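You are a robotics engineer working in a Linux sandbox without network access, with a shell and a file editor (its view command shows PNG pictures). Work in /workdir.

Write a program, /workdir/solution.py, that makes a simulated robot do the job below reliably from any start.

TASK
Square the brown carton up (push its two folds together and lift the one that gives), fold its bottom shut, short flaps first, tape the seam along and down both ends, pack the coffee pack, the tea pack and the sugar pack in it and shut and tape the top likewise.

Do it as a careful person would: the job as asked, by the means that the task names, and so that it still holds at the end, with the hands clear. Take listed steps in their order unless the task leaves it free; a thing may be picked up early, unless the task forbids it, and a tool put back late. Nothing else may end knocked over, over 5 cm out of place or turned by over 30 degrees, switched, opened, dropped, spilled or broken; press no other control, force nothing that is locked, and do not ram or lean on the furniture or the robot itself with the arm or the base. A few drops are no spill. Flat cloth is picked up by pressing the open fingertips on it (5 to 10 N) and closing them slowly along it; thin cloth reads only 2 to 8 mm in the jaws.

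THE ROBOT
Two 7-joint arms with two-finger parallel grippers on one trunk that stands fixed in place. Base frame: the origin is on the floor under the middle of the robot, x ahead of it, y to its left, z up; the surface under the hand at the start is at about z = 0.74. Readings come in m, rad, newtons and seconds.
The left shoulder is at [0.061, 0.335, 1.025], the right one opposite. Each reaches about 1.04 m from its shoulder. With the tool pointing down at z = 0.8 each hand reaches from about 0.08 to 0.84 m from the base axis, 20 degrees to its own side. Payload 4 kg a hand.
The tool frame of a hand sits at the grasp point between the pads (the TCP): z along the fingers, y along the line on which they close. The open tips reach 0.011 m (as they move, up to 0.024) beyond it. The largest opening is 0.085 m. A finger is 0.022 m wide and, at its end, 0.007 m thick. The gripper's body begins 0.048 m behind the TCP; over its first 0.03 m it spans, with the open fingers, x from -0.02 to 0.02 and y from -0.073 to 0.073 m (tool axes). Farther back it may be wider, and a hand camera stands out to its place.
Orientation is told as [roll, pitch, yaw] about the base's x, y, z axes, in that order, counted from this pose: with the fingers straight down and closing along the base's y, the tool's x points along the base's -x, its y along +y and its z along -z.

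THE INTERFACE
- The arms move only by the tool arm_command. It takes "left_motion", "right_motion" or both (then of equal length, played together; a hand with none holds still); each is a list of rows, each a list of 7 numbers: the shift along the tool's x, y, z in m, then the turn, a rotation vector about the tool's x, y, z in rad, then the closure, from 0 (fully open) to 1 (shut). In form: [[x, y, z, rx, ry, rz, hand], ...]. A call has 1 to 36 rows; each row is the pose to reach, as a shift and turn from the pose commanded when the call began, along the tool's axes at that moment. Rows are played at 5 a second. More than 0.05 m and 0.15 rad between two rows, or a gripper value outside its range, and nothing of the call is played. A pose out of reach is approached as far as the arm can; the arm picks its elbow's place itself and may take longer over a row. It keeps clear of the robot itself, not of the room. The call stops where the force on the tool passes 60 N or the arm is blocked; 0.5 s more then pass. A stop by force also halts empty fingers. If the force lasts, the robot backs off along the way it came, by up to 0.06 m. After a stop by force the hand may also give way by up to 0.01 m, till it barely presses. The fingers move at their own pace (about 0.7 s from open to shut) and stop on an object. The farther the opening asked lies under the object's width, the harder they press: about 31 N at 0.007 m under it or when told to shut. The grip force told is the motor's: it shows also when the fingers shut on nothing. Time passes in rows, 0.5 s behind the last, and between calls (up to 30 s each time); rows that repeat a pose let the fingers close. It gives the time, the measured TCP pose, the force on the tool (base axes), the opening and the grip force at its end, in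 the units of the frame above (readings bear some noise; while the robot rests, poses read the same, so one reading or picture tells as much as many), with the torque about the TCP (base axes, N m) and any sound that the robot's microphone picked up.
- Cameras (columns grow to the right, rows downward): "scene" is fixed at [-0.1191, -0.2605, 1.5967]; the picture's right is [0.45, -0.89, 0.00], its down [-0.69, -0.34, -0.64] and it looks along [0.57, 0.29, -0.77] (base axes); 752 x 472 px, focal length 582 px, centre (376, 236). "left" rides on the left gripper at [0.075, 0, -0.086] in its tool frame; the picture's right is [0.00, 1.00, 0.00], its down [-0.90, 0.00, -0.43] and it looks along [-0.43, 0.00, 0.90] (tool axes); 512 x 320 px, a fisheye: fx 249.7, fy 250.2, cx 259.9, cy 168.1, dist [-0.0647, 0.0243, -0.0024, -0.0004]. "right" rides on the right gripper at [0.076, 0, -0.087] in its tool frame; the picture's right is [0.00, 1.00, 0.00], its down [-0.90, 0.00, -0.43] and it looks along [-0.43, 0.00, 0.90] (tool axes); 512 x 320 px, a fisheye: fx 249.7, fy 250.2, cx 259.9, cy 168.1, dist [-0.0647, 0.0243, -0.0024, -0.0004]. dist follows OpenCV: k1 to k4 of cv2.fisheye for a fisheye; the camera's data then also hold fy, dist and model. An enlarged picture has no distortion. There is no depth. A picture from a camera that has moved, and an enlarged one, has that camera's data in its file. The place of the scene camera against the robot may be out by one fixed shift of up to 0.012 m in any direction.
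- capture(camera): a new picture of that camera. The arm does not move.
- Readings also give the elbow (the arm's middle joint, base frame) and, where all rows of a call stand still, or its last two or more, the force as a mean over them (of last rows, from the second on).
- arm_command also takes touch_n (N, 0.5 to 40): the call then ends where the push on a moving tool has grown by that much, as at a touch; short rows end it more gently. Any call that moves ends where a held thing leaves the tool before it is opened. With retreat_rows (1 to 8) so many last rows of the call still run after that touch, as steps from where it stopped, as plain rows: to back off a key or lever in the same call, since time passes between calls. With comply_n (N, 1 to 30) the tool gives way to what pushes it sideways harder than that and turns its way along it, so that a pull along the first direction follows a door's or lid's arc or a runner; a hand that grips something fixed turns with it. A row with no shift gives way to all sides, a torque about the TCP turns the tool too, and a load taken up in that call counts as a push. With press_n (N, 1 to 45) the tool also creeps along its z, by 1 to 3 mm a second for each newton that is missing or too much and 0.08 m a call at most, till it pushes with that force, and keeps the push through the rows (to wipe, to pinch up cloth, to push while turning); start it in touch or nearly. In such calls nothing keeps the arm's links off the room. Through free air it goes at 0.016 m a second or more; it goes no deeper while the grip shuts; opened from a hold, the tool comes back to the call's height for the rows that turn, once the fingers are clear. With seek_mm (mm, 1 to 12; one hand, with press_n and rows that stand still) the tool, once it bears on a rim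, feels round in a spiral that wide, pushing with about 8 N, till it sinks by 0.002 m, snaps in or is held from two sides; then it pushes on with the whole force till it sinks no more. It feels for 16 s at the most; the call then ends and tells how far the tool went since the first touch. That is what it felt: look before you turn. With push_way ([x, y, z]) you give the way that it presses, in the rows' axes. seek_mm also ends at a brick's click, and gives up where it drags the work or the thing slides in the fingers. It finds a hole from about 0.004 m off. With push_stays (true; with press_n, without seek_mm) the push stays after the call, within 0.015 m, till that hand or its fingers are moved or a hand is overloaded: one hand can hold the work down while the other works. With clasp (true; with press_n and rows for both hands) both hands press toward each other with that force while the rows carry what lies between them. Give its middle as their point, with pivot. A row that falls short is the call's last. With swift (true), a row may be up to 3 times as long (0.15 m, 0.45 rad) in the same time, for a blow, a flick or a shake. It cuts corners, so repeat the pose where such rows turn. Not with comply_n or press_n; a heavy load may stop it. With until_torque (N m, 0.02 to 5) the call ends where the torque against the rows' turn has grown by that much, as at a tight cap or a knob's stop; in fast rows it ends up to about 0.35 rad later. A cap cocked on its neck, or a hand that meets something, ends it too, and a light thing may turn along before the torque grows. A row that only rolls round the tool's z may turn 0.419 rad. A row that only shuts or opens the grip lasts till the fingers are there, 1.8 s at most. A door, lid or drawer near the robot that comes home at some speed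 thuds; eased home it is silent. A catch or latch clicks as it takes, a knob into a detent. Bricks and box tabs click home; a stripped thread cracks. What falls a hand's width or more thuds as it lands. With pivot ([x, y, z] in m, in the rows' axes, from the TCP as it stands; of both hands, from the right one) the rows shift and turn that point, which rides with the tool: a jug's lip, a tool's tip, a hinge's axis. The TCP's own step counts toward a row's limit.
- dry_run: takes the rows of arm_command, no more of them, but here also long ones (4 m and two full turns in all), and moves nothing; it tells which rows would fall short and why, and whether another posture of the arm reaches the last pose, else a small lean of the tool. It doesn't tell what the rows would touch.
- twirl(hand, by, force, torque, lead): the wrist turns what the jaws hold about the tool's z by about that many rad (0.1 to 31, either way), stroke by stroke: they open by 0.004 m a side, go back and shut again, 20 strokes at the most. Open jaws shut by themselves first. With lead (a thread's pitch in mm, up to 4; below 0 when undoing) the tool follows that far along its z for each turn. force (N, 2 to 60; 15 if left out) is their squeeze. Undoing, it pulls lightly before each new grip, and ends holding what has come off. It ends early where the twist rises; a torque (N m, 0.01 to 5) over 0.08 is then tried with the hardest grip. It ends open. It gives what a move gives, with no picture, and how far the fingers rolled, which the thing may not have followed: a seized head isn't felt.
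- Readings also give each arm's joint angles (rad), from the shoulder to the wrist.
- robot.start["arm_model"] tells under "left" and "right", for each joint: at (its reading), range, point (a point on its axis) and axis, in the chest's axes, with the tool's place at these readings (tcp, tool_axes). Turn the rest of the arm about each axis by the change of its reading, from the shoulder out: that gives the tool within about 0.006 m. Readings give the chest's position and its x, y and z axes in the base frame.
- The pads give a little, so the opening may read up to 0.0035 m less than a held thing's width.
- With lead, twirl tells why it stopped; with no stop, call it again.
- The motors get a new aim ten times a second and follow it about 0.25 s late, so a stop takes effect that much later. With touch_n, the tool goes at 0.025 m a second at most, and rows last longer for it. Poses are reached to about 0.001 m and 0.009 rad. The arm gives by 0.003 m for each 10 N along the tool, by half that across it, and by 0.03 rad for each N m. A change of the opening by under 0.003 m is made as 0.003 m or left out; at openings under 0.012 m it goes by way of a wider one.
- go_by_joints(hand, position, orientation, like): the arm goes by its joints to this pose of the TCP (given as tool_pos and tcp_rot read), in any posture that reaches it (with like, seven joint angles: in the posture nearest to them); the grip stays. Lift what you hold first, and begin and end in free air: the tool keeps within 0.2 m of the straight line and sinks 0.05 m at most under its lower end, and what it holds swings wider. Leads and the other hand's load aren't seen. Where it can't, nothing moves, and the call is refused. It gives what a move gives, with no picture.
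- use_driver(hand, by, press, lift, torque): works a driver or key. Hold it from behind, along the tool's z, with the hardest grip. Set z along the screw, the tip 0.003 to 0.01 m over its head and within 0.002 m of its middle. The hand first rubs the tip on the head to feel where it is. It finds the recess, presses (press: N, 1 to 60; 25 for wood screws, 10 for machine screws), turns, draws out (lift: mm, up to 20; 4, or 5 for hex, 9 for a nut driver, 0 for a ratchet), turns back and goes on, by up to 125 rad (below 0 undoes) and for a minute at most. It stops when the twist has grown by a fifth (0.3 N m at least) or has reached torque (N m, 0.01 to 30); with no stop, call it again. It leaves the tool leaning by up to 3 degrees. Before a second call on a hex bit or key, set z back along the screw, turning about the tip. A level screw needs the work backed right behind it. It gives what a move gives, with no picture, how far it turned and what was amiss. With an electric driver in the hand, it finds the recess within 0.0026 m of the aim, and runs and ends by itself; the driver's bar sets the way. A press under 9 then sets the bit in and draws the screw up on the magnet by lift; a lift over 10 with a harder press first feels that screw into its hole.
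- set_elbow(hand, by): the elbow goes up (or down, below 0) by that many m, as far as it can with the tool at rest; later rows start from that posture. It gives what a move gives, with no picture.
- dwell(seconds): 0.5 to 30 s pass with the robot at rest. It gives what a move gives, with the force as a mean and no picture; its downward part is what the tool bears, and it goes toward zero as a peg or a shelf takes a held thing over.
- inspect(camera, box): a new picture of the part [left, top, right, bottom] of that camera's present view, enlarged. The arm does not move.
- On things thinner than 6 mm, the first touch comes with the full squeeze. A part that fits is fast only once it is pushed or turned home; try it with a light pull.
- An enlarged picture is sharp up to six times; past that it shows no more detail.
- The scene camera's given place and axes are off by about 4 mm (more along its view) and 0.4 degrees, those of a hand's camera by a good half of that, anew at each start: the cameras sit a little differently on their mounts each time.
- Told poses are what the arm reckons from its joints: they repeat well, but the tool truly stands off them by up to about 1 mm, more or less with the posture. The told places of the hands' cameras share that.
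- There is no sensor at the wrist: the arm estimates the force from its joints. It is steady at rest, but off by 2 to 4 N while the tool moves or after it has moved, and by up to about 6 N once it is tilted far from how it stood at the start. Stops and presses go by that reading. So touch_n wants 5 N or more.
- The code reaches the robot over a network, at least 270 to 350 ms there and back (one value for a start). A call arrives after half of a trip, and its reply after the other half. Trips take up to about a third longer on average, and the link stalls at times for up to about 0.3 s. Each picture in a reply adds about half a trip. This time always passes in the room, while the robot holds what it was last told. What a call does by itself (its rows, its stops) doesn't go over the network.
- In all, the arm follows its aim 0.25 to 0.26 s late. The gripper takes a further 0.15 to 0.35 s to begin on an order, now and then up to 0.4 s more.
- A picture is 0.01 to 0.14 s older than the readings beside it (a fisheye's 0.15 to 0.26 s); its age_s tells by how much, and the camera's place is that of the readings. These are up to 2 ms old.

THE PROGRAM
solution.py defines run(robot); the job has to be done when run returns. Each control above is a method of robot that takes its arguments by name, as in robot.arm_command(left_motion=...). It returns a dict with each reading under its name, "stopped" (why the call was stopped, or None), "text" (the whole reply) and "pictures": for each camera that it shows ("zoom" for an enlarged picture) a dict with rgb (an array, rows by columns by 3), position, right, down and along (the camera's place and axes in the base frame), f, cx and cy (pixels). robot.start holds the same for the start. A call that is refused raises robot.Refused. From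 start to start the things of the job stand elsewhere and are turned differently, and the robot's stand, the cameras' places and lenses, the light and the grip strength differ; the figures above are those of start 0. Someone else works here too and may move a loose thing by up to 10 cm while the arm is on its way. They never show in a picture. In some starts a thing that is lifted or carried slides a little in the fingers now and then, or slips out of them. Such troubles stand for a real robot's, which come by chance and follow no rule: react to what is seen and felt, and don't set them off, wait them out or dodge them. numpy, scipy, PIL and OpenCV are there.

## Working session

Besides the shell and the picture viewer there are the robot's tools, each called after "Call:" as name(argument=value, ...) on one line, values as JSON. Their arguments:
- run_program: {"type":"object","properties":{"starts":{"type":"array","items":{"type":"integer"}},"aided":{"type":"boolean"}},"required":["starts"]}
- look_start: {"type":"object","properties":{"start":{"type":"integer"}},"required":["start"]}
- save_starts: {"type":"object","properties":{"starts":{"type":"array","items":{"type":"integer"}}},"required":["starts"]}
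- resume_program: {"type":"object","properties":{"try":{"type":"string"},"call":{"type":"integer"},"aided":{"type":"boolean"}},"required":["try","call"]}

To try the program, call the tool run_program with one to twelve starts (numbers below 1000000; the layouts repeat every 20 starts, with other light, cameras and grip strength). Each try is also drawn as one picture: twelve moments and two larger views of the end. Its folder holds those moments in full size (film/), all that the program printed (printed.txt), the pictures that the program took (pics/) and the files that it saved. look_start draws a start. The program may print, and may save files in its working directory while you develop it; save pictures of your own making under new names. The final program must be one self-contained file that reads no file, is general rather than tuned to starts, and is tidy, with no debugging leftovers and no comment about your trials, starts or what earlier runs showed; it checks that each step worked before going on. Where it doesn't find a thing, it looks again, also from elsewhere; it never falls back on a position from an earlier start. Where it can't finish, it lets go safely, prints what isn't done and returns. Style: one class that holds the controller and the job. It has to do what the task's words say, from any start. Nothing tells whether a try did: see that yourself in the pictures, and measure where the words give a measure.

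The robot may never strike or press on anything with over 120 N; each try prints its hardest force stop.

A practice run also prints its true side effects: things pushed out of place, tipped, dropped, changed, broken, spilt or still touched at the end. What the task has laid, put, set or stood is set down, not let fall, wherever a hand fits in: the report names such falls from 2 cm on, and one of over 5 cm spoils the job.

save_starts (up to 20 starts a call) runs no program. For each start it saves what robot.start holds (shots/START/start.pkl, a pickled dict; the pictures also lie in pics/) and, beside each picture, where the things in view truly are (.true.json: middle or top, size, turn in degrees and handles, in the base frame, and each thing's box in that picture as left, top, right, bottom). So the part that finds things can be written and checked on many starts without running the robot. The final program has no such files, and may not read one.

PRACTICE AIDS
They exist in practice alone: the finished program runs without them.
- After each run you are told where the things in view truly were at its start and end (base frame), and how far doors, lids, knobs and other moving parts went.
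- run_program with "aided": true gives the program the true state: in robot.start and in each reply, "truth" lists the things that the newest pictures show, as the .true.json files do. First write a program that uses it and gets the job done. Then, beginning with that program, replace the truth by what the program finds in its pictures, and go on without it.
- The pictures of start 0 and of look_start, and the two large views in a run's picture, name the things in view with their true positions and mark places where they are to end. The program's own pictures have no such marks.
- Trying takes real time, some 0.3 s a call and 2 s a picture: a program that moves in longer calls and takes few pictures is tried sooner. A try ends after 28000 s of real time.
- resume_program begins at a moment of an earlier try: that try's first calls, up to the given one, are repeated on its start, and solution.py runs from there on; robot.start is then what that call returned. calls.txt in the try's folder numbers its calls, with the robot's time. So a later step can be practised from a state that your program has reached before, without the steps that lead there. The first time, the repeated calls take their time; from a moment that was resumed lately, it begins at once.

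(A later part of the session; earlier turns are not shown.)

Call:
run_program(starts=[224,225,226,227,228,229,230,231,232,233,234,235])

```text
start 224: the program ran to its end; ended at 1615 s after 544 calls; force stops 0; side effects: none; picture: runs/084_start224/film.png
truly, at the start (base frame, m): brown carton middle [0.477, -0.167, 0.742], turned -113.0 degrees; coffee pack middle [0.404, 0.047, 0.76], turned 16.0 degrees; brown carton inside top [0.436, -0.15, 0.813], turned -113.0 degrees; tea pack middle [0.351, 0.186, 0.759], turned 96.0 degrees; sugar pack middle [0.51, 0.113, 0.756], turned -91.0 degrees; brown carton back wall middle [0.423, -0.296, 0.751], turned to 178.0 degrees (shut 90.0, open 0.0); brown carton left wall middle [0.489, -0.139, 0.748], turned to 2.0 degrees (shut 90.0, open 0.0); brown carton front top flap middle [0.557, -0.201, 0.742], turned to 0.0 degrees (shut 90.0, open 0.0); brown carton back top flap middle [0.502, -0.329, 0.751], turned to 0.0 degrees (shut 90.0, open 0.0); brown carton left top flap middle [0.565, -0.171, 0.748], turned to 0.0 degrees (shut 90.0, open 0.0); brown carton left bottom flap middle [0.413, -0.107, 0.748], turned to 0.0 degrees (shut 90.0, open 0.0); brown carton front bottom flap middle [0.398, -0.133, 0.742], turned to 0.0 degrees (shut 90.0, open 0.0); brown carton back bottom flap middle [0.343, -0.262, 0.751], turned to 0.0 degrees (shut 90.0, open 0.0); serving board middle [0.53, 0.415, 0.748], turned -90.0 degrees; carton leaflet middle [0.804, -0.25, 0.873], turned -93.0 degrees; red tape gun middle [0.493, -0.504, 0.769], turned 16.0 degrees
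truly, at the end (base frame, m): brown carton middle [0.521, -0.136, 0.792], turned -90.0 degrees; brown carton right top flap middle [0.448, -0.203, 0.839], turned to 89.9 degrees (shut 90.0, open 0.0); brown carton left top flap middle [0.45, -0.071, 0.839], turned to 89.8 degrees (shut 90.0, open 0.0); brown carton right wall middle [0.449, -0.239, 0.792], turned to 89.1 degrees (shut 90.0, open 0.0); brown carton left wall middle [0.449, -0.035, 0.792], turned to 89.1 degrees (shut 90.0, open 0.0); brown carton back top flap middle [0.413, -0.138, 0.843], turned to 90.1 degrees (shut 90.0, open 0.0); brown carton front top flap middle [0.485, -0.136, 0.843], turned to 90.2 degrees (shut 90.0, open 0.0); brown carton back wall middle [0.377, -0.138, 0.792], turned to 90.9 degrees (shut 90.0, open 0.0); red tape gun middle [0.496, -0.506, 0.769], turned 16.0 degrees
truly, parts that move: brown carton back wall turns from 90 (shut) to 0 (open) degrees: 178 at the start, 45 to 178 on the way, 90.9 at the end; brown carton left wall turns from 90 (shut) to 0 (open) degrees: 2 at the start, 2 to 135 on the way, 89.1 at the end; brown carton front top flap turns from 90 (shut) to 0 (open) degrees: 0 at the start, -0.6 to 90.3 on the way, 90.2 at the end; brown carton back top flap turns from 90 (shut) to 0 (open) degrees: 0 at the start, -0.3 to 91.2 on the way, 90.1 at the end; brown carton left top flap turns from 90 (shut) to 0 (open) degrees: 0 at the start, 0 to 105.2 on the way, 89.8 at the end; brown carton left bottom flap turns from 90 (shut) to 0 (open) degrees: 0 at the start, 0 to 148.2 on the way, 89.7 at the end; brown carton front bottom flap turns from 90 (shut) to 0 (open) degrees: 0 at the start, 0 to 90.3 on the way, 90 at the end; brown carton back bottom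 flap turns from 90 (shut) to 0 (open) degrees: 0 at the start, 0 to 90.3 on the way, 90 at the end
Done: find the things
Done: make room for the carton
Done: square the carton up
Done: fold the bottom shut
Done: tape the bottom
Done: turn the carton upright
Done: pack the coffee, the tea and the sugar
Done: fold the top shut
Done: tape the top

start 225: the program ran to its end; ended at 1595 s after 554 calls; force stops 0; side effects: none; picture: runs/084_start225/film.png
truly, at the start (base frame, m): brown carton middle [0.446, -0.055, 0.742], turned -76.0 degrees; coffee pack middle [0.324, 0.219, 0.76], turned 125.0 degrees; brown carton inside top [0.403, -0.066, 0.813], turned -76.0 degrees; tea pack middle [0.453, 0.132, 0.759], turned -40.0 degrees; sugar pack middle [0.668, 0.156, 0.756], turned 117.0 degrees; brown carton back wall middle [0.48, -0.191, 0.751], turned to 178.0 degrees (shut 90.0, open 0.0); brown carton back top flap middle [0.564, -0.17, 0.751], turned to 0.0 degrees (shut 90.0, open 0.0); brown carton right wall middle [0.487, -0.221, 0.744], turned to 2.0 degrees (shut 90.0, open 0.0); brown carton right top flap middle [0.567, -0.2, 0.744], turned to -0.0 degrees (shut 90.0, open 0.0); brown carton back bottom flap middle [0.396, -0.212, 0.751], turned to 0.0 degrees (shut 90.0, open 0.0); brown carton right bottom flap middle [0.407, -0.24, 0.744], turned to -0.0 degrees (shut 90.0, open 0.0); brown carton front top flap middle [0.53, -0.034, 0.742], turned to 0.0 degrees (shut 90.0, open 0.0); brown carton left wall middle [0.438, -0.026, 0.748], turned to 2.0 degrees (shut 90.0, open 0.0); brown carton left top flap middle [0.518, -0.006, 0.748], turned to 0.0 degrees (shut 90.0, open 0.0); carton leaflet middle [0.766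, -0.149, 0.873], turned -92.0 degrees; brown carton front bottom flap middle [0.362, -0.077, 0.742], turned to 0.0 degrees (shut 90.0, open 0.0)
truly, at the end (base frame, m): brown carton middle [0.522, -0.049, 0.792], turned -90.0 degrees; brown carton right top flap middle [0.45, -0.116, 0.839], turned to 89.8 degrees (shut 90.0, open 0.0); brown carton left top flap middle [0.451, 0.016, 0.839], turned to 89.8 degrees (shut 90.0, open 0.0); brown carton right wall middle [0.45, -0.152, 0.792], turned to 89.4 degrees (shut 90.0, open 0.0); brown carton back top flap middle [0.414, -0.05, 0.843], turned to 90.1 degrees (shut 90.0, open 0.0); brown carton left wall middle [0.45, 0.052, 0.792], turned to 89.4 degrees (shut 90.0, open 0.0); brown carton front top flap middle [0.486, -0.049, 0.843], turned to 90.2 degrees (shut 90.0, open 0.0); red tape gun middle [0.46, -0.407, 0.769], turned 0.0 degrees; brown carton back wall middle [0.378, -0.05, 0.792], turned to 90.6 degrees (shut 90.0, open 0.0); carton leaflet middle [0.766, -0.149, 0.873], turned -92.0 degrees
truly, parts that move: brown carton back wall turns from 90 (shut) to 0 (open) degrees: 178 at the start, 45 to 178 on the way, 90.6 at the end; brown carton back top flap turns from 90 (shut) to 0 (open) degrees: 0 at the start, -0.2 to 91.3 on the way, 90.1 at the end; brown carton right wall turns from 90 (shut) to 0 (open) degrees: 2 at the start, 2 to 135 on the way, 89.4 at the end; brown carton right top flap turns from 90 (shut) to 0 (open) degrees: -0 at the start, -0 to 106.5 on the way, 89.8 at the end; brown carton back bottom flap turns from 90 (shut) to 0 (open) degrees: 0 at the start, 0 to 90.3 on the way, 90 at the end; brown carton right bottom flap turns from 90 (shut) to 0 (open) degrees: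 -0 at the start, -0 to 148.9 on the way, 89.7 at the end; brown carton front top flap turns from 90 (shut) to 0 (open) degrees: 0 at the start, -1.1 to 90.3 on the way, 90.2 at the end; brown carton left wall turns from 90 (shut) to 0 (open) degrees: 2 at the start, 2 to 135 on the way, 89.4 at the end
Done: find the things
Done: make room for the carton
Done: square the carton up
Done: fold the bottom shut
Done: tape the bottom
Done: turn the carton upright
Done: pack the coffee, the tea and the sugar
Done: fold the top shut
Done: tape the top

start 226: the program ran to its end; ended at 2073 s after 761 calls; force stops 0; side effects: none; picture: runs/084_start226/film.png
truly, at the start (base frame, m): brown carton middle [0.576, -0.155, 0.742], turned -115.0 degrees; coffee pack middle [0.494, 0.106, 0.76], turned 6.0 degrees; brown carton inside top [0.535, -0.136, 0.813], turned -115.0 degrees; tea pack middle [0.492, 0.198, 0.759], turned -88.0 degrees; sugar pack middle [0.655, 0.046, 0.756], turned 102.0 degrees; brown carton back bottom flap middle [0.438, -0.245, 0.751], turned to 0.0 degrees (shut 90.0, open 0.0); brown carton back wall middle [0.515, -0.282, 0.751], turned to 178.0 degrees (shut 90.0, open 0.0); brown carton right bottom flap middle [0.428, -0.273, 0.744], turned to -0.0 degrees (shut 90.0, open 0.0); brown carton right wall middle [0.502, -0.309, 0.744], turned to 2.0 degrees (shut 90.0, open 0.0); brown carton back top flap middle [0.593, -0.319, 0.751], turned to 0.0 degrees (shut 90.0, open 0.0); brown carton right top flap middle [0.577, -0.344, 0.744], turned to -0.0 degrees (shut 90.0, open 0.0); brown carton front bottom flap middle [0.498, -0.118, 0.742], turned to 0.0 degrees (shut 90.0, open 0.0); brown carton left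 bottom flap middle [0.514, -0.093, 0.748], turned to 0.0 degrees (shut 90.0, open 0.0); brown carton left wall middle [0.589, -0.128, 0.748], turned to 2.0 degrees (shut 90.0, open 0.0); serving board middle [0.53, 0.415, 0.748], turned -90.0 degrees; brown carton front top flap middle [0.654, -0.193, 0.742], turned to 0.0 degrees (shut 90.0, open 0.0)
truly, at the end (base frame, m): brown carton middle [0.521, -0.148, 0.792], turned -90.0 degrees; brown carton right top flap middle [0.449, -0.214, 0.839], turned to 89.8 degrees (shut 90.0, open 0.0); brown carton left top flap middle [0.449, -0.082, 0.839], turned to 89.8 degrees (shut 90.0, open 0.0); brown carton right wall middle [0.449, -0.25, 0.792], turned to 90.1 degrees (shut 90.0, open 0.0); brown carton front top flap middle [0.485, -0.148, 0.843], turned to 90.1 degrees (shut 90.0, open 0.0); brown carton left wall middle [0.449, -0.046, 0.792], turned to 90.1 degrees (shut 90.0, open 0.0); brown carton back top flap middle [0.413, -0.147, 0.843], turned to 90.2 degrees (shut 90.0, open 0.0); brown carton back wall middle [0.377, -0.147, 0.792], turned to 89.9 degrees (shut 90.0, open 0.0); red tape gun middle [0.529, -0.517, 0.769], turned 5.0 degrees
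truly, parts that move: brown carton back bottom flap turns from 90 (shut) to 0 (open) degrees: 0 at the start, 0 to 90.3 on the way, 90 at the end; brown carton back wall turns from 90 (shut) to 0 (open) degrees: 178 at the start, 45 to 178 on the way, 89.9 at the end; brown carton right bottom flap turns from 90 (shut) to 0 (open) degrees: -0 at the start, -0 to 149 on the way, 89.7 at the end; brown carton right wall turns from 90 (shut) to 0 (open) degrees: 2 at the start, 2 to 135 on the way, 90.1 at the end; brown carton back top flap turns from 90 (shut) to 0 (open) degrees: 0 at the start, 0 to 90.6 on the way, 90.2 at the end; brown carton right top flap turns from 90 (shut) to 0 (open) degrees: -0 at the start, -0 to 106.6 on the way, 89.8 at the end; brown carton front bottom flap turns from 90 (shut) to 0 (open) degrees: 0 at the start, 0 to 90.3 on the way, 90 at the end; brown carton left bottom flap turns from 90 (shut) to 0 (open) degrees: 0 at the start, 0 to 147.5 on the way, 89.7 at the end
Done: find the things
The tea slipped out of the hand; looking for it.
Done: make room for the carton
Done: square the carton up
Done: fold the bottom shut
Done: tape the bottom
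Done: turn the carton upright
The sugar slipped out of the hand; looking for it.
The sugar slipped out of the hand; looking for it.
Done: pack the coffee, the tea and the sugar
Done: fold the top shut
The hands look for the tape gun, because the tape gun is not at its place.
Done: tape the top

start 227: the program ran to its end; ended at 1571 s after 542 calls; force stops 0; side effects: none; picture: runs/084_start227/film.png
truly, at the start (base frame, m): brown carton middle [0.493, -0.124, 0.742], turned -55.0 degrees; coffee pack middle [0.43, 0.086, 0.76], turned -125.0 degrees; brown carton inside top [0.456, -0.149, 0.813], turned -55.0 degrees; tea pack middle [0.609, 0.074, 0.759], turned 173.0 degrees; sugar pack middle [0.652, 0.199, 0.756], turned 62.0 degrees; brown carton back wall middle [0.574, -0.237, 0.751], turned to 178.0 degrees (shut 90.0, open 0.0); brown carton back bottom flap middle [0.503, -0.288, 0.751], turned to 0.0 degrees (shut 90.0, open 0.0); brown carton right bottom flap middle [0.524, -0.31, 0.744], turned to -0.0 degrees (shut 90.0, open 0.0); brown carton back top flap middle [0.644, -0.187, 0.751], turned to 0.0 degrees (shut 90.0, open 0.0); brown carton front bottom flap middle [0.422, -0.174, 0.742], turned to 0.0 degrees (shut 90.0, open 0.0); brown carton left wall middle [0.475, -0.099, 0.748], turned to 2.0 degrees (shut 90.0, open 0.0); brown carton left bottom flap middle [0.408, -0.147, 0.748], turned to 0.0 degrees (shut 90.0, open 0.0); brown carton front top flap middle [0.563, -0.073, 0.742], turned to 0.0 degrees (shut 90.0, open 0.0); brown carton left top flap middle [0.542, -0.051, 0.748], turned to 0.0 degrees (shut 90.0, open 0.0); carton leaflet middle [0.85, -0.134, 0.873], turned -84.0 degrees;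 red tape gun middle [0.68, -0.52, 0.769], turned 9.0 degrees
truly, at the end (base frame, m): brown carton middle [0.556, -0.118, 0.792], turned -90.0 degrees; brown carton right top flap middle [0.483, -0.186, 0.839], turned to 89.9 degrees (shut 90.0, open 0.0); brown carton left top flap middle [0.486, -0.054, 0.839], turned to 89.9 degrees (shut 90.0, open 0.0); brown carton right wall middle [0.484, -0.222, 0.792], turned to 88.3 degrees (shut 90.0, open 0.0); brown carton left wall middle [0.485, -0.018, 0.792], turned to 88.3 degrees (shut 90.0, open 0.0); brown carton back top flap middle [0.448, -0.122, 0.843], turned to 90.2 degrees (shut 90.0, open 0.0); brown carton front top flap middle [0.521, -0.118, 0.843], turned to 90.2 degrees (shut 90.0, open 0.0); brown carton back wall middle [0.413, -0.122, 0.792], turned to 91.7 degrees (shut 90.0, open 0.0); red tape gun middle [0.678, -0.525, 0.769], turned 9.0 degrees
truly, parts that move: brown carton back wall turns from 90 (shut) to 0 (open) degrees: 178 at the start, 45.7 to 178 on the way, 91.7 at the end; brown carton back bottom flap turns from 90 (shut) to 0 (open) degrees: 0 at the start, 0 to 90.3 on the way, 90 at the end; brown carton right bottom flap turns from 90 (shut) to 0 (open) degrees: -0 at the start, -0 to 149.1 on the way, 89.7 at the end; brown carton back top flap turns from 90 (shut) to 0 (open) degrees: 0 at the start, 0 to 91 on the way, 90.2 at the end; brown carton front bottom flap turns from 90 (shut) to 0 (open) degrees: 0 at the start, 0 to 90.3 on the way, 90 at the end; brown carton left wall turns from 90 (shut) to 0 (open) degrees: 2 at the start, 2 to 134.3 on the way, 88.3 at the end; brown carton left bottom flap turns from 90 (shut) to 0 (open) degrees: 0 at the start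, 0 to 147.9 on the way, 89.7 at the end; brown carton front top flap turns from 90 (shut) to 0 (open) degrees: 0 at the start, -0.6 to 90.3 on the way, 90.2 at the end
Done: find the things
Done: make room for the carton
Done: square the carton up
Done: fold the bottom shut
Done: tape the bottom
Done: turn the carton upright
Done: pack the coffee, the tea and the sugar
Done: fold the top shut
Done: tape the top

start 228: the program ran to its end; ended at 1758 s after 620 calls; force stops 0; side effects: none; picture: runs/084_start228/film.png
truly, at the start (base frame, m): brown carton middle [0.551, -0.068, 0.742], turned -81.0 degrees; coffee pack middle [0.409, 0.087, 0.76], turned 87.0 degrees; brown carton inside top [0.507, -0.075, 0.813], turned -81.0 degrees; tea pack middle [0.469, 0.196, 0.759], turned -149.0 degrees; sugar pack middle [0.679, 0.097, 0.756], turned -84.0 degrees; brown carton back bottom flap middle [0.489, -0.22, 0.751], turned to 0.0 degrees (shut 90.0, open 0.0); brown carton back wall middle [0.574, -0.206, 0.751], turned to 178.0 degrees (shut 90.0, open 0.0); brown carton front bottom flap middle [0.466, -0.082, 0.742], turned to 0.0 degrees (shut 90.0, open 0.0); brown carton back top flap middle [0.659, -0.192, 0.751], turned to 0.0 degrees (shut 90.0, open 0.0); brown carton left bottom flap middle [0.465, -0.051, 0.748], turned to 0.0 degrees (shut 90.0, open 0.0); red tape gun middle [0.555, -0.404, 0.769], turned 26.0 degrees; brown carton left wall middle [0.546, -0.038, 0.748], turned to 2.0 degrees (shut 90.0, open 0.0); serving board middle [0.53, 0.465, 0.748], turned -90.0 degrees; brown carton front top flap middle [0.636, -0.054, 0.742], turned to 0.0 degrees (shut 90.0, open 0.0); brown carton left top flap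 middle [0.628, -0.025, 0.748], turned to 0.0 degrees (shut 90.0, open 0.0); carton leaflet middle [0.834, -0.135, 0.873], turned -90.0 degrees
truly, at the end (base frame, m): brown carton middle [0.522, -0.031, 0.792], turned -90.0 degrees; brown carton right top flap middle [0.448, -0.1, 0.839], turned to 89.9 degrees (shut 90.0, open 0.0); brown carton left top flap middle [0.452, 0.033, 0.839], turned to 89.9 degrees (shut 90.0, open 0.0); brown carton right wall middle [0.449, -0.136, 0.792], turned to 87.4 degrees (shut 90.0, open 0.0); brown carton back top flap middle [0.414, -0.037, 0.843], turned to 90.2 degrees (shut 90.0, open 0.0); brown carton left wall middle [0.45, 0.068, 0.792], turned to 87.4 degrees (shut 90.0, open 0.0); brown carton front top flap middle [0.486, -0.031, 0.843], turned to 90.2 degrees (shut 90.0, open 0.0); brown carton back wall middle [0.378, -0.036, 0.792], turned to 92.6 degrees (shut 90.0, open 0.0); red tape gun middle [0.554, -0.408, 0.769], turned 26.0 degrees
truly, parts that move: brown carton back bottom flap turns from 90 (shut) to 0 (open) degrees: 0 at the start, 0 to 90.3 on the way, 90 at the end; brown carton back wall turns from 90 (shut) to 0 (open) degrees: 178 at the start, 45 to 178 on the way, 92.6 at the end; brown carton front bottom flap turns from 90 (shut) to 0 (open) degrees: 0 at the start, 0 to 90.3 on the way, 90 at the end; brown carton back top flap turns from 90 (shut) to 0 (open) degrees: 0 at the start, -0.5 to 90.8 on the way, 90.2 at the end; brown carton left bottom flap turns from 90 (shut) to 0 (open) degrees: 0 at the start, 0 to 148.3 on the way, 89.7 at the end; brown carton left wall turns from 90 (shut) to 0 (open) degrees: 2 at the start, 2 to 135 on the way, 87.4 at the end; brown carton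 front top flap turns from 90 (shut) to 0 (open) degrees: 0 at the start, -0.8 to 90.3 on the way, 90.2 at the end; brown carton left top flap turns from 90 (shut) to 0 (open) degrees: 0 at the start, 0 to 105.2 on the way, 89.9 at the end
Done: find the things
The sugar slipped out of the hand; looking for it.
Done: make room for the carton
Done: square the carton up
Done: fold the bottom shut
Done: tape the bottom
Done: turn the carton upright
Done: pack the coffee, the tea and the sugar
Done: fold the top shut
Done: tape the top

start 229: the program ran to its end; ended at 1674 s after 569 calls; force stops 0; side effects: none; picture: runs/084_start229/film.png
truly, at the start (base frame, m): brown carton middle [0.442, -0.033, 0.742], turned -54.0 degrees; coffee pack middle [0.518, 0.15, 0.76], turned -46.0 degrees; brown carton inside top [0.406, -0.059, 0.813], turned -54.0 degrees; tea pack middle [0.654, 0.247, 0.759], turned 115.0 degrees; sugar pack middle [0.639, 0.12, 0.756], turned 24.0 degrees; serving board middle [0.53, 0.465, 0.748], turned -90.0 degrees; brown carton back bottom flap middle [0.455, -0.197, 0.751], turned to 0.0 degrees (shut 90.0, open 0.0); brown carton back wall middle [0.524, -0.146, 0.751], turned to 178.0 degrees (shut 90.0, open 0.0); brown carton front bottom flap middle [0.372, -0.084, 0.742], turned to 0.0 degrees (shut 90.0, open 0.0); brown carton left bottom flap middle [0.357, -0.057, 0.748], turned to 0.0 degrees (shut 90.0, open 0.0); brown carton left wall middle [0.424, -0.008, 0.748], turned to 2.0 degrees (shut 90.0, open 0.0); brown carton back top flap middle [0.594, -0.095, 0.751], turned to 0.0 degrees (shut 90.0, open 0.0); brown carton front top flap middle [0.511, 0.018, 0.742], turned to 0.0 degrees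 (shut 90.0, open 0.0); brown carton left top flap middle [0.491, 0.04, 0.748], turned to 0.0 degrees (shut 90.0, open 0.0); setting leaflet middle [0.834, 0.58, 0.873], turned -90.0 degrees
truly, at the end (base frame, m): brown carton middle [0.521, -0.096, 0.792], turned -90.0 degrees; brown carton right top flap middle [0.449, -0.162, 0.839], turned to 89.8 degrees (shut 90.0, open 0.0); brown carton left top flap middle [0.45, -0.029, 0.839], turned to 89.8 degrees (shut 90.0, open 0.0); brown carton right wall middle [0.449, -0.197, 0.792], turned to 89.8 degrees (shut 90.0, open 0.0); brown carton left wall middle [0.45, 0.006, 0.792], turned to 89.8 degrees (shut 90.0, open 0.0); brown carton front top flap middle [0.486, -0.096, 0.843], turned to 90.1 degrees (shut 90.0, open 0.0); brown carton back top flap middle [0.413, -0.095, 0.843], turned to 90.1 degrees (shut 90.0, open 0.0); brown carton back wall middle [0.378, -0.095, 0.792], turned to 90.2 degrees (shut 90.0, open 0.0); red tape gun middle [0.603, -0.452, 0.769], turned -7.0 degrees
truly, parts that move: brown carton back bottom flap turns from 90 (shut) to 0 (open) degrees: 0 at the start, 0 to 90.3 on the way, 90 at the end; brown carton back wall turns from 90 (shut) to 0 (open) degrees: 178 at the start, 45 to 178 on the way, 90.2 at the end; brown carton front bottom flap turns from 90 (shut) to 0 (open) degrees: 0 at the start, 0 to 90.3 on the way, 90 at the end; brown carton left bottom flap turns from 90 (shut) to 0 (open) degrees: 0 at the start, 0 to 147.5 on the way, 89.7 at the end; brown carton left wall turns from 90 (shut) to 0 (open) degrees: 2 at the start, 2 to 135 on the way, 89.8 at the end; brown carton back top flap turns from 90 (shut) to 0 (open) degrees: 0 at the start,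 -1.5 to 91.3 on the way, 90.1 at the end; brown carton front top flap turns from 90 (shut) to 0 (open) degrees: 0 at the start, -0.3 to 90.3 on the way, 90.1 at the end; brown carton left top flap turns from 90 (shut) to 0 (open) degrees: 0 at the start, 0 to 105.3 on the way, 89.8 at the end
Done: find the things
Done: make room for the carton
Done: square the carton up
Done: fold the bottom shut
Done: tape the bottom
Done: turn the carton upright
Done: pack the coffee, the tea and the sugar
Done: fold the top shut
Done: tape the top

start 230: the program ran to its end; ended at 1573 s after 546 calls; force stops 0; side effects: none; picture: runs/084_start230/film.png
truly, at the start (base frame, m): brown carton middle [0.411, -0.113, 0.742], turned -87.0 degrees; coffee pack middle [0.395, 0.167, 0.76], turned 95.0 degrees; brown carton inside top [0.366, -0.115, 0.813], turned -87.0 degrees; tea pack middle [0.556, 0.083, 0.759], turned 105.0 degrees; sugar pack middle [0.683, 0.17, 0.756], turned 131.0 degrees; brown carton back top flap middle [0.504, -0.248, 0.751], turned to 0.0 degrees (shut 90.0, open 0.0); brown carton back wall middle [0.418, -0.253, 0.751], turned to 178.0 degrees (shut 90.0, open 0.0); brown carton back bottom flap middle [0.332, -0.257, 0.751], turned to 0.0 degrees (shut 90.0, open 0.0); brown carton front top flap middle [0.497, -0.108, 0.742], turned to 0.0 degrees (shut 90.0, open 0.0); brown carton left top flap middle [0.491, -0.078, 0.748], turned to 0.0 degrees (shut 90.0, open 0.0); brown carton left wall middle [0.409, -0.083, 0.748], turned to 2.0 degrees (shut 90.0, open 0.0); serving board middle [0.53, 0.415, 0.748], turned -90.0 degrees; brown carton front bottom flap middle [0.324, -0.117, 0.742], turned to 0.0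 degrees (shut 90.0, open 0.0); brown carton left bottom flap middle [0.327, -0.087, 0.748], turned to 0.0 degrees (shut 90.0, open 0.0); carton leaflet middle [0.783, -0.196, 0.873], turned -81.0 degrees; red tape gun middle [0.619, -0.525, 0.769], turned 6.0 degrees
truly, at the end (base frame, m): brown carton middle [0.521, -0.144, 0.792], turned -90.0 degrees; brown carton right top flap middle [0.448, -0.211, 0.839], turned to 89.9 degrees (shut 90.0, open 0.0); brown carton left top flap middle [0.451, -0.079, 0.839], turned to 89.9 degrees (shut 90.0, open 0.0); brown carton right wall middle [0.449, -0.247, 0.792], turned to 88.4 degrees (shut 90.0, open 0.0); brown carton left wall middle [0.45, -0.043, 0.792], turned to 88.4 degrees (shut 90.0, open 0.0); brown carton back top flap middle [0.413, -0.147, 0.843], turned to 90.2 degrees (shut 90.0, open 0.0); brown carton front top flap middle [0.485, -0.144, 0.843], turned to 90.2 degrees (shut 90.0, open 0.0); brown carton back wall middle [0.377, -0.147, 0.792], turned to 91.6 degrees (shut 90.0, open 0.0); red tape gun middle [0.62, -0.524, 0.769], turned 7.0 degrees
truly, parts that move: brown carton back top flap turns from 90 (shut) to 0 (open) degrees: 0 at the start, 0 to 91 on the way, 90.2 at the end; brown carton back wall turns from 90 (shut) to 0 (open) degrees: 178 at the start, 45 to 178 on the way, 91.6 at the end; brown carton back bottom flap turns from 90 (shut) to 0 (open) degrees: 0 at the start, 0 to 90.3 on the way, 90 at the end; brown carton front top flap turns from 90 (shut) to 0 (open) degrees: 0 at the start, -0.7 to 90.3 on the way, 90.2 at the end; brown carton left top flap turns from 90 (shut) to 0 (open) degrees: 0 at the start, 0 to 105.2 on the way, 89.9 at the end; brown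 carton left wall turns from 90 (shut) to 0 (open) degrees: 2 at the start, 2 to 135 on the way, 88.4 at the end; brown carton front bottom flap turns from 90 (shut) to 0 (open) degrees: 0 at the start, 0 to 90.3 on the way, 90 at the end; brown carton left bottom flap turns from 90 (shut) to 0 (open) degrees: 0 at the start, 0 to 147.1 on the way, 89.7 at the end
Done: find the things
Done: make room for the carton
Done: square the carton up
Done: fold the bottom shut
Done: tape the bottom
Done: turn the carton upright
Done: pack the coffee, the tea and the sugar
Done: fold the top shut
Done: tape the top

start 231: the program ran to its end; ended at 1644 s after 582 calls; force stops 0; side effects: none; picture: runs/084_start231/film.png
truly, at the start (base frame, m): coffee pack middle [0.476, 0.045, 0.76], turned -29.0 degrees; brown carton inside top [0.609, -0.109, 0.813], turned -131.0 degrees; tea pack middle [0.638, 0.101, 0.759], turned -83.0 degrees; sugar pack middle [0.743, 0.047, 0.756], turned 76.0 degrees; brown carton back bottom flap middle [0.485, -0.187, 0.751], turned to 0.0 degrees (shut 90.0, open 0.0); brown carton back wall middle [0.55, -0.244, 0.751], turned to 178.0 degrees (shut 90.0, open 0.0); brown carton right bottom flap middle [0.469, -0.212, 0.744], turned to -0.0 degrees (shut 90.0, open 0.0); brown carton back top flap middle [0.615, -0.301, 0.751], turned to 0.0 degrees (shut 90.0, open 0.0); brown carton front bottom flap middle [0.578, -0.082, 0.742], turned to 0.0 degrees (shut 90.0, open 0.0); serving board middle [0.63, 0.365, 0.748], turned -90.0 degrees; brown carton left bottom flap middle [0.6, -0.062, 0.748], turned to 0.0 degrees (shut 90.0, open 0.0); brown carton left wall middle [0.662, -0.116, 0.748], turned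 to 2.0 degrees (shut 90.0, open 0.0); brown carton front top flap middle [0.708, -0.196, 0.742], turned to 0.0 degrees (shut 90.0, open 0.0); brown carton left top flap middle [0.724, -0.17, 0.748], turned to 0.0 degrees (shut 90.0, open 0.0); red tape gun middle [0.599, -0.511, 0.769], turned 10.0 degrees; carton leaflet middle [0.896, -0.244, 0.873], turned -96.0 degrees
truly, at the end (base frame, m): brown carton middle [0.607, -0.074, 0.792], turned -90.0 degrees; brown carton right top flap middle [0.535, -0.139, 0.839], turned to 89.8 degrees (shut 90.0, open 0.0); brown carton left top flap middle [0.535, -0.007, 0.839], turned to 89.8 degrees (shut 90.0, open 0.0); brown carton right wall middle [0.534, -0.175, 0.792], turned to 90.7 degrees (shut 90.0, open 0.0); brown carton left wall middle [0.535, 0.029, 0.792], turned to 90.7 degrees (shut 90.0, open 0.0); brown carton front top flap middle [0.571, -0.074, 0.843], turned to 90.2 degrees (shut 90.0, open 0.0); brown carton back top flap middle [0.499, -0.072, 0.843], turned to 90.1 degrees (shut 90.0, open 0.0); brown carton back wall middle [0.463, -0.072, 0.792], turned to 89.3 degrees (shut 90.0, open 0.0); red tape gun middle [0.601, -0.518, 0.769], turned 10.0 degrees; serving board middle [0.63, 0.365, 0.748], turned -90.0 degrees
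truly, parts that move: brown carton back bottom flap turns from 90 (shut) to 0 (open) degrees: 0 at the start, 0 to 90.3 on the way, 90 at the end; brown carton back wall turns from 90 (shut) to 0 (open) degrees: 178 at the start, 45 to 178 on the way, 89.3 at the end; brown carton right bottom flap turns from 90 (shut) to 0 (open) degrees: -0 at the start, -0 to 147.9 on the way, 89.7 at the end; brown carton back top flap turns from 90 (shut) to 0 (open) degrees: 0 at the start, -0.7 to 90.3 on the way, 90.1 at the end; brown carton front bottom flap turns from 90 (shut) to 0 (open) degrees: 0 at the start, 0 to 90.3 on the way, 90 at the end; brown carton left bottom flap turns from 90 (shut) to 0 (open) degrees: 0 at the start, 0 to 148.6 on the way, 89.7 at the end; brown carton left wall turns from 90 (shut) to 0 (open) degrees: 2 at the start, 2 to 135 on the way, 90.7 at the end; brown carton front top flap turns from 90 (shut) to 0 (open) degrees: 0 at the start, -0.8 to 90.3 on the way, 90.2 at the end
Done: find the things
Done: make room for the carton
Done: square the carton up
Done: fold the bottom shut
Done: tape the bottom
Done: turn the carton upright
Done: pack the coffee, the tea and the sugar
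Done: fold the top shut
Done: tape the top

start 232: the program ran to its end; ended at 1593 s after 557 calls; force stops 0; side effects: none; picture: runs/084_start232/film.png
truly, at the start (base frame, m): brown carton middle [0.547, -0.066, 0.742], turned -103.0 degrees; coffee pack middle [0.369, 0.11, 0.76], turned 2.0 degrees; brown carton inside top [0.504, -0.056, 0.813], turned -103.0 degrees; tea pack middle [0.356, 0.227, 0.759], turned 166.0 degrees; sugar pack middle [0.531, 0.14, 0.756], turned -40.0 degrees; brown carton back bottom flap middle [0.431, -0.182, 0.751], turned to 0.0 degrees (shut 90.0, open 0.0); brown carton right bottom flap middle [0.428, -0.212, 0.744], turned to -0.0 degrees (shut 90.0, open 0.0); brown carton back wall middle [0.515, -0.202, 0.751], turned to 178.0 degrees (shut 90.0, open 0.0); brown carton left bottom flap middle [0.474, -0.018, 0.748], turned to 0.0 degrees (shut 90.0, open 0.0); brown carton right wall middle [0.508, -0.232, 0.744], turned to 2.0 degrees (shut 90.0, open 0.0); brown carton left wall middle [0.554, -0.037, 0.748], turned to 2.0 degrees (shut 90.0, open 0.0); brown carton front bottom flap middle [0.464, -0.046, 0.742], turned to 0.0 degrees (shut 90.0, open 0.0); brown carton back top flap middle [0.599, -0.222, 0.751], turned to 0.0 degrees (shut 90.0, open 0.0); brown carton left top flap middle [0.635, -0.056, 0.748], turned to 0.0 degrees (shut 90.0, open 0.0); red tape gun middle [0.507, -0.392, 0.769], turned 25.0 degrees; serving board middle [0.48, 0.465, 0.748], turned -90.0 degrees
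truly, at the end (base frame, m): brown carton middle [0.522, -0.019, 0.792], turned -90.0 degrees; brown carton right top flap middle [0.45, -0.085, 0.839], turned to 89.9 degrees (shut 90.0, open 0.0); brown carton left top flap middle [0.451, 0.048, 0.839], turned to 89.9 degrees (shut 90.0, open 0.0); brown carton right wall middle [0.449, -0.12, 0.792], turned to 90.1 degrees (shut 90.0, open 0.0); brown carton left wall middle [0.451, 0.083, 0.792], turned to 90.1 degrees (shut 90.0, open 0.0); brown carton front top flap middle [0.486, -0.019, 0.843], turned to 90.2 degrees (shut 90.0, open 0.0); brown carton back top flap middle [0.414, -0.018, 0.843], turned to 90.2 degrees (shut 90.0, open 0.0); brown carton back wall middle [0.378, -0.018, 0.792], turned to 89.9 degrees (shut 90.0, open 0.0); red tape gun middle [0.51, -0.394, 0.769], turned 26.0 degrees; carton leaflet middle [0.784, -0.135, 0.873], turned -90.0 degrees
truly, parts that move: brown carton back bottom flap turns from 90 (shut) to 0 (open) degrees: 0 at the start, 0 to 90.3 on the way, 90 at the end; brown carton right bottom flap turns from 90 (shut) to 0 (open) degrees: -0 at the start, -0 to 148.4 on the way, 89.7 at the end; brown carton back wall turns from 90 (shut) to 0 (open) degrees: 178 at the start, 45 to 178 on the way, 89.9 at the end; brown carton left bottom flap turns from 90 (shut) to 0 (open) degrees: 0 at the start, 0 to 148.1 on the way, 89.7 at the end; brown carton right wall turns from 90 (shut) to 0 (open) degrees: 2 at the start, 2 to 135 on the way, 90.1 at the end; brown carton left wall turns from 90 (shut) to 0 (open) degrees: 2 at the start, 2 to 135 on the way, 90.1 at the end; brown carton front bottom flap turns from 90 (shut) to 0 (open) degrees: 0 at the start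, 0 to 90.3 on the way, 90 at the end; brown carton back top flap turns from 90 (shut) to 0 (open) degrees: 0 at the start, -0.3 to 90.7 on the way, 90.2 at the end
Done: find the things
Done: make room for the carton
Done: square the carton up
Done: fold the bottom shut
Done: tape the bottom
Done: turn the carton upright
Done: pack the coffee, the tea and the sugar
Done: fold the top shut
Done: tape the top

start 233: the program ran to its end; ended at 1594 s after 545 calls; force stops 0; side effects: none; picture: runs/084_start233/film.png
truly, at the start (base frame, m): brown carton middle [0.538, -0.103, 0.742], turned -110.0 degrees; coffee pack middle [0.442, 0.057, 0.76], turned -172.0 degrees; brown carton inside top [0.496, -0.088, 0.813], turned -110.0 degrees; tea pack middle [0.487, 0.193, 0.759], turned 65.0 degrees; sugar pack middle [0.678, 0.146, 0.756], turned -170.0 degrees; brown carton back top flap middle [0.571, -0.264, 0.751], turned to 0.0 degrees (shut 90.0, open 0.0); brown carton back wall middle [0.49, -0.235, 0.751], turned to 178.0 degrees (shut 90.0, open 0.0); red tape gun middle [0.498, -0.446, 0.769], turned 19.0 degrees; brown carton front top flap middle [0.619, -0.133, 0.742], turned to 0.0 degrees (shut 90.0, open 0.0); brown carton back bottom flap middle [0.409, -0.205, 0.751], turned to 0.0 degrees (shut 90.0, open 0.0); brown carton left top flap middle [0.626, -0.103, 0.748], turned to 0.0 degrees (shut 90.0, open 0.0); brown carton left wall middle [0.548, -0.075, 0.748], turned to 2.0 degrees (shut 90.0, open 0.0); carton leaflet middle [0.819, -0.144, 0.873], turned -92.0 degrees; brown carton front bottom flap middle [0.457, -0.074, 0.742], turned to 0.0 degrees (shut 90.0, open 0.0); brown carton left bottom flap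 middle [0.471, -0.047, 0.748], turned to 0.0 degrees (shut 90.0, open 0.0); serving board middle [0.53, 0.415, 0.748], turned -90.0 degrees
truly, at the end (base frame, m): brown carton middle [0.521, -0.071, 0.792], turned -90.0 degrees; brown carton right top flap middle [0.448, -0.139, 0.839], turned to 89.9 degrees (shut 90.0, open 0.0); brown carton left top flap middle [0.451, -0.007, 0.839], turned to 89.9 degrees (shut 90.0, open 0.0); brown carton right wall middle [0.448, -0.175, 0.792], turned to 88.4 degrees (shut 90.0, open 0.0); brown carton left wall middle [0.45, 0.029, 0.792], turned to 88.4 degrees (shut 90.0, open 0.0); brown carton back top flap middle [0.413, -0.074, 0.843], turned to 90.2 degrees (shut 90.0, open 0.0); brown carton front top flap middle [0.485, -0.071, 0.843], turned to 90.2 degrees (shut 90.0, open 0.0); brown carton back wall middle [0.377, -0.074, 0.792], turned to 91.6 degrees (shut 90.0, open 0.0); red tape gun middle [0.498, -0.445, 0.769], turned 21.0 degrees
truly, parts that move: brown carton back top flap turns from 90 (shut) to 0 (open) degrees: 0 at the start, -0.2 to 91 on the way, 90.2 at the end; brown carton back wall turns from 90 (shut) to 0 (open) degrees: 178 at the start, 45 to 178 on the way, 91.6 at the end; brown carton front top flap turns from 90 (shut) to 0 (open) degrees: 0 at the start, -1.3 to 90.3 on the way, 90.2 at the end; brown carton back bottom flap turns from 90 (shut) to 0 (open) degrees: 0 at the start, 0 to 90.3 on the way, 90 at the end; brown carton left top flap turns from 90 (shut) to 0 (open) degrees: 0 at the start, -0.1 to 105.5 on the way, 89.9 at the end; brown carton left wall turns from 90 (shut) to 0 (open) degrees: 2 at the start, 2 to 135 on the way, 88.4 at the end; brown carton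 front bottom flap turns from 90 (shut) to 0 (open) degrees: 0 at the start, 0 to 90.3 on the way, 90 at the end; brown carton left bottom flap turns from 90 (shut) to 0 (open) degrees: 0 at the start, 0 to 147 on the way, 89.7 at the end
Done: find the things
Done: make room for the carton
Done: square the carton up
Done: fold the bottom shut
Done: tape the bottom
Done: turn the carton upright
Done: pack the coffee, the tea and the sugar
Done: fold the top shut
Done: tape the top

start 234: the program ran to its end; ended at 1859 s after 645 calls; force stops 0; side effects: none; picture: runs/084_start234/film.png
truly, at the start (base frame, m): brown carton middle [0.495, -0.093, 0.742], turned -93.0 degrees; coffee pack middle [0.385, 0.126, 0.76], turned 52.0 degrees; brown carton inside top [0.451, -0.09, 0.813], turned -93.0 degrees; tea pack middle [0.458, 0.24, 0.759], turned 15.0 degrees; sugar pack middle [0.652, 0.224, 0.756], turned -135.0 degrees; brown carton back wall middle [0.488, -0.233, 0.751], turned to 178.0 degrees (shut 90.0, open 0.0); brown carton back top flap middle [0.574, -0.237, 0.751], turned to 0.0 degrees (shut 90.0, open 0.0); brown carton right wall middle [0.486, -0.263, 0.744], turned to 2.0 degrees (shut 90.0, open 0.0); brown carton right top flap middle [0.569, -0.267, 0.744], turned to -0.0 degrees (shut 90.0, open 0.0); brown carton back bottom flap middle [0.402, -0.228, 0.751], turned to 0.0 degrees (shut 90.0, open 0.0); brown carton left wall middle [0.497, -0.063, 0.748], turned to 2.0 degrees (shut 90.0, open 0.0); brown carton front top flap middle [0.582, -0.097, 0.742], turned to 0.0 degrees (shut 90.0, open 0.0); brown carton right bottom flap middle [0.404, -0.258, 0.744], turned to -0.0 degrees (shut 90.0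, open 0.0); brown carton left top flap middle [0.579, -0.067, 0.748], turned to 0.0 degrees (shut 90.0, open 0.0); brown carton front bottom flap middle [0.409, -0.088, 0.742], turned to 0.0 degrees (shut 90.0, open 0.0); brown carton left bottom flap middle [0.415, -0.058, 0.748], turned to 0.0 degrees (shut 90.0, open 0.0)
truly, at the end (base frame, m): brown carton middle [0.516, -0.085, 0.792], turned -90.0 degrees; brown carton right top flap middle [0.443, -0.153, 0.839], turned to 89.9 degrees (shut 90.0, open 0.0); brown carton left top flap middle [0.445, -0.02, 0.839], turned to 89.9 degrees (shut 90.0, open 0.0); brown carton right wall middle [0.444, -0.188, 0.792], turned to 88.6 degrees (shut 90.0, open 0.0); brown carton left wall middle [0.445, 0.015, 0.792], turned to 88.6 degrees (shut 90.0, open 0.0); brown carton back top flap middle [0.408, -0.088, 0.843], turned to 90.2 degrees (shut 90.0, open 0.0); brown carton front top flap middle [0.481, -0.085, 0.843], turned to 90.2 degrees (shut 90.0, open 0.0); brown carton back wall middle [0.373, -0.088, 0.792], turned to 91.4 degrees (shut 90.0, open 0.0); red tape gun middle [0.626, -0.454, 0.769], turned 3.0 degrees
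truly, parts that move: brown carton back wall turns from 90 (shut) to 0 (open) degrees: 178 at the start, 45.7 to 178 on the way, 91.4 at the end; brown carton back top flap turns from 90 (shut) to 0 (open) degrees: 0 at the start, -0.3 to 91.1 on the way, 90.2 at the end; brown carton right wall turns from 90 (shut) to 0 (open) degrees: 2 at the start, 2 to 134.3 on the way, 88.6 at the end; brown carton right top flap turns from 90 (shut) to 0 (open) degrees: -0 at the start, -0 to 106.5 on the way, 89.9 at the end; brown carton back bottom flap turns from 90 (shut) to 0 (open) degrees: 0 at the start, 0 to 90.3 on the way, 90 at the end; brown carton left wall turns from 90 (shut) to 0 (open) degrees: 2 at the start, 2 to 134.3 on the way, 88.6 at the end; brown carton front top flap turns from 90 (shut) to 0 (open) degrees: 0 at the start, -0.6 to 90.3 on the way, 90.2 at the end; brown carton right bottom flap turns from 90 (shut) to 0 (open) degrees: -0 at the start, -0 to 150.1 on the way, 89.7 at the end
Done: find the things
Done: make room for the carton
Done: square the carton up
Done: fold the bottom shut
The hands look for the tape gun, because the right hand lost what it held.
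Done: tape the bottom
Done: turn the carton upright
Done: pack the coffee, the tea and the sugar
Done: fold the top shut
Done: tape the top

start 235: the program ran to its end; ended at 1682 s after 576 calls; force stops 0; side effects: none; picture: runs/084_start235/film.png
truly, at the start (base frame, m): brown carton middle [0.444, -0.154, 0.742], turned -100.0 degrees; coffee pack middle [0.368, 0.005, 0.76], turned 171.0 degrees; brown carton inside top [0.4, -0.147, 0.813], turned -100.0 degrees; tea pack middle [0.556, 0.066, 0.759], turned -80.0 degrees; sugar pack middle [0.346, 0.099, 0.756], turned 10.0 degrees; brown carton back top flap middle [0.505, -0.307, 0.751], turned to 0.0 degrees (shut 90.0, open 0.0); brown carton back wall middle [0.42, -0.292, 0.751], turned to 178.0 degrees (shut 90.0, open 0.0); brown carton right wall middle [0.415, -0.322, 0.744], turned to 2.0 degrees (shut 90.0, open 0.0); brown carton back bottom flap middle [0.335, -0.278, 0.751], turned to 0.0 degrees (shut 90.0, open 0.0); brown carton front top flap middle [0.529, -0.169, 0.742], turned to 0.0 degrees (shut 90.0, open 0.0); brown carton right bottom flap middle [0.334, -0.308, 0.744], turned to -0.0 degrees (shut 90.0, open 0.0); brown carton left top flap middle [0.53, -0.139, 0.748], turned to 0.0 degrees (shut 90.0, open 0.0); brown carton left wall middle [0.449, -0.125, 0.748], turned to 2.0 degrees (shut 90.0, open 0.0); brown carton front bottom flap middle [0.359, -0.14, 0.742], turned to 0.0 degrees (shut 90.0, open 0.0); brown carton left bottom flap middle [0.368, -0.111, 0.748], turned to 0.0 degrees (shut 90.0, open 0.0); carton leaflet middle [0.752, -0.384, 0.873], turned -89.0 degrees
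truly, at the end (base frame, m): brown carton middle [0.511, -0.149, 0.792], turned -90.0 degrees; brown carton right top flap middle [0.438, -0.218, 0.839], turned to 89.8 degrees (shut 90.0, open 0.0); brown carton left top flap middle [0.441, -0.086, 0.839], turned to 89.8 degrees (shut 90.0, open 0.0); brown carton right wall middle [0.439, -0.254, 0.792], turned to 87.4 degrees (shut 90.0, open 0.0); brown carton left wall middle [0.439, -0.05, 0.792], turned to 87.4 degrees (shut 90.0, open 0.0); brown carton back top flap middle [0.403, -0.155, 0.843], turned to 90.1 degrees (shut 90.0, open 0.0); brown carton front top flap middle [0.475, -0.149, 0.843], turned to 90.2 degrees (shut 90.0, open 0.0); brown carton back wall middle [0.367, -0.155, 0.792], turned to 92.6 degrees (shut 90.0, open 0.0); red tape gun middle [0.467, -0.59, 0.769], turned 13.0 degrees; carton leaflet middle [0.752, -0.384, 0.873], turned -89.0 degrees; serving board middle [0.48, 0.315, 0.748], turned -90.0 degrees
truly, parts that move: brown carton back top flap turns from 90 (shut) to 0 (open) degrees: 0 at the start, -1.1 to 90.8 on the way, 90.1 at the end; brown carton back wall turns from 90 (shut) to 0 (open) degrees: 178 at the start, 45 to 178 on the way, 92.6 at the end; brown carton right wall turns from 90 (shut) to 0 (open) degrees: 2 at the start, 2 to 135 on the way, 87.4 at the end; brown carton back bottom flap turns from 90 (shut) to 0 (open) degrees: 0 at the start, 0 to 90.3 on the way, 90 at the end; brown carton front top flap turns from 90 (shut) to 0 (open) degrees: 0 at the start, 0 to 90.3 on the way, 90.2 at the end; brown carton right bottom flap turns from 90 (shut) to 0 (open) degrees: -0 at the start, -0 to 150.5 on the way, 89.7 at the end; brown carton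 left top flap turns from 90 (shut) to 0 (open) degrees: 0 at the start, 0 to 105.2 on the way, 89.8 at the end; brown carton left wall turns from 90 (shut) to 0 (open) degrees: 2 at the start, 2 to 135 on the way, 87.4 at the end
Done: find the things
Done: make room for the carton
Done: square the carton up
Done: fold the bottom shut
Done: tape the bottom
Done: turn the carton upright
Done: pack the coffee, the tea and the sugar
Done: fold the top shut
Done: tape the top
```

```bash
cd /workdir && cmp solution.py src/main.py && cmp solution.py tmp/main_084.py && echo same && python3 endv.py 084 && ls -la tmp/a.png && cat endv.py
```

```text
same
-rw-r--r-- 1 agent agent 2303259 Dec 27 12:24 tmp/a.png
"""endv.py RUN : for each start the last two looks at the carton (both end walls) and the last film frame"""
import sys,glob,cv2,numpy as np
rows=[]
for d in sorted(glob.glob('runs/'+sys.argv[1]+'_start*')):
    if len(sys.argv)>2 and d.split('start')[1] not in sys.argv[2:]: continue
    f=sorted(glob.glob(d+'/pics/*.png'),key=lambda x:int(x.split('/')[-1].split('_')[0]))[-2:]
    ims=[cv2.resize(cv2.imread(x)[90:290,176:346],(170,200)) for x in f]
    im=cv2.imread(sorted(glob.glob(d+'/film/*'))[-1]); ims.append(cv2.resize(im,(300,200),interpolation=cv2.INTER_AREA))
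    r=np.hstack(ims); cv2.putText(r,d.split('start')[1],(3,14),0,0.5,(0,255,255),2); rows.append(r)
if len(rows)%2: rows.append(rows[0]*0)
cv2.imwrite('tmp/a.png',np.vstack([np.hstack(rows[i:i+2]) for i in range(0,len(rows),2)]))
```

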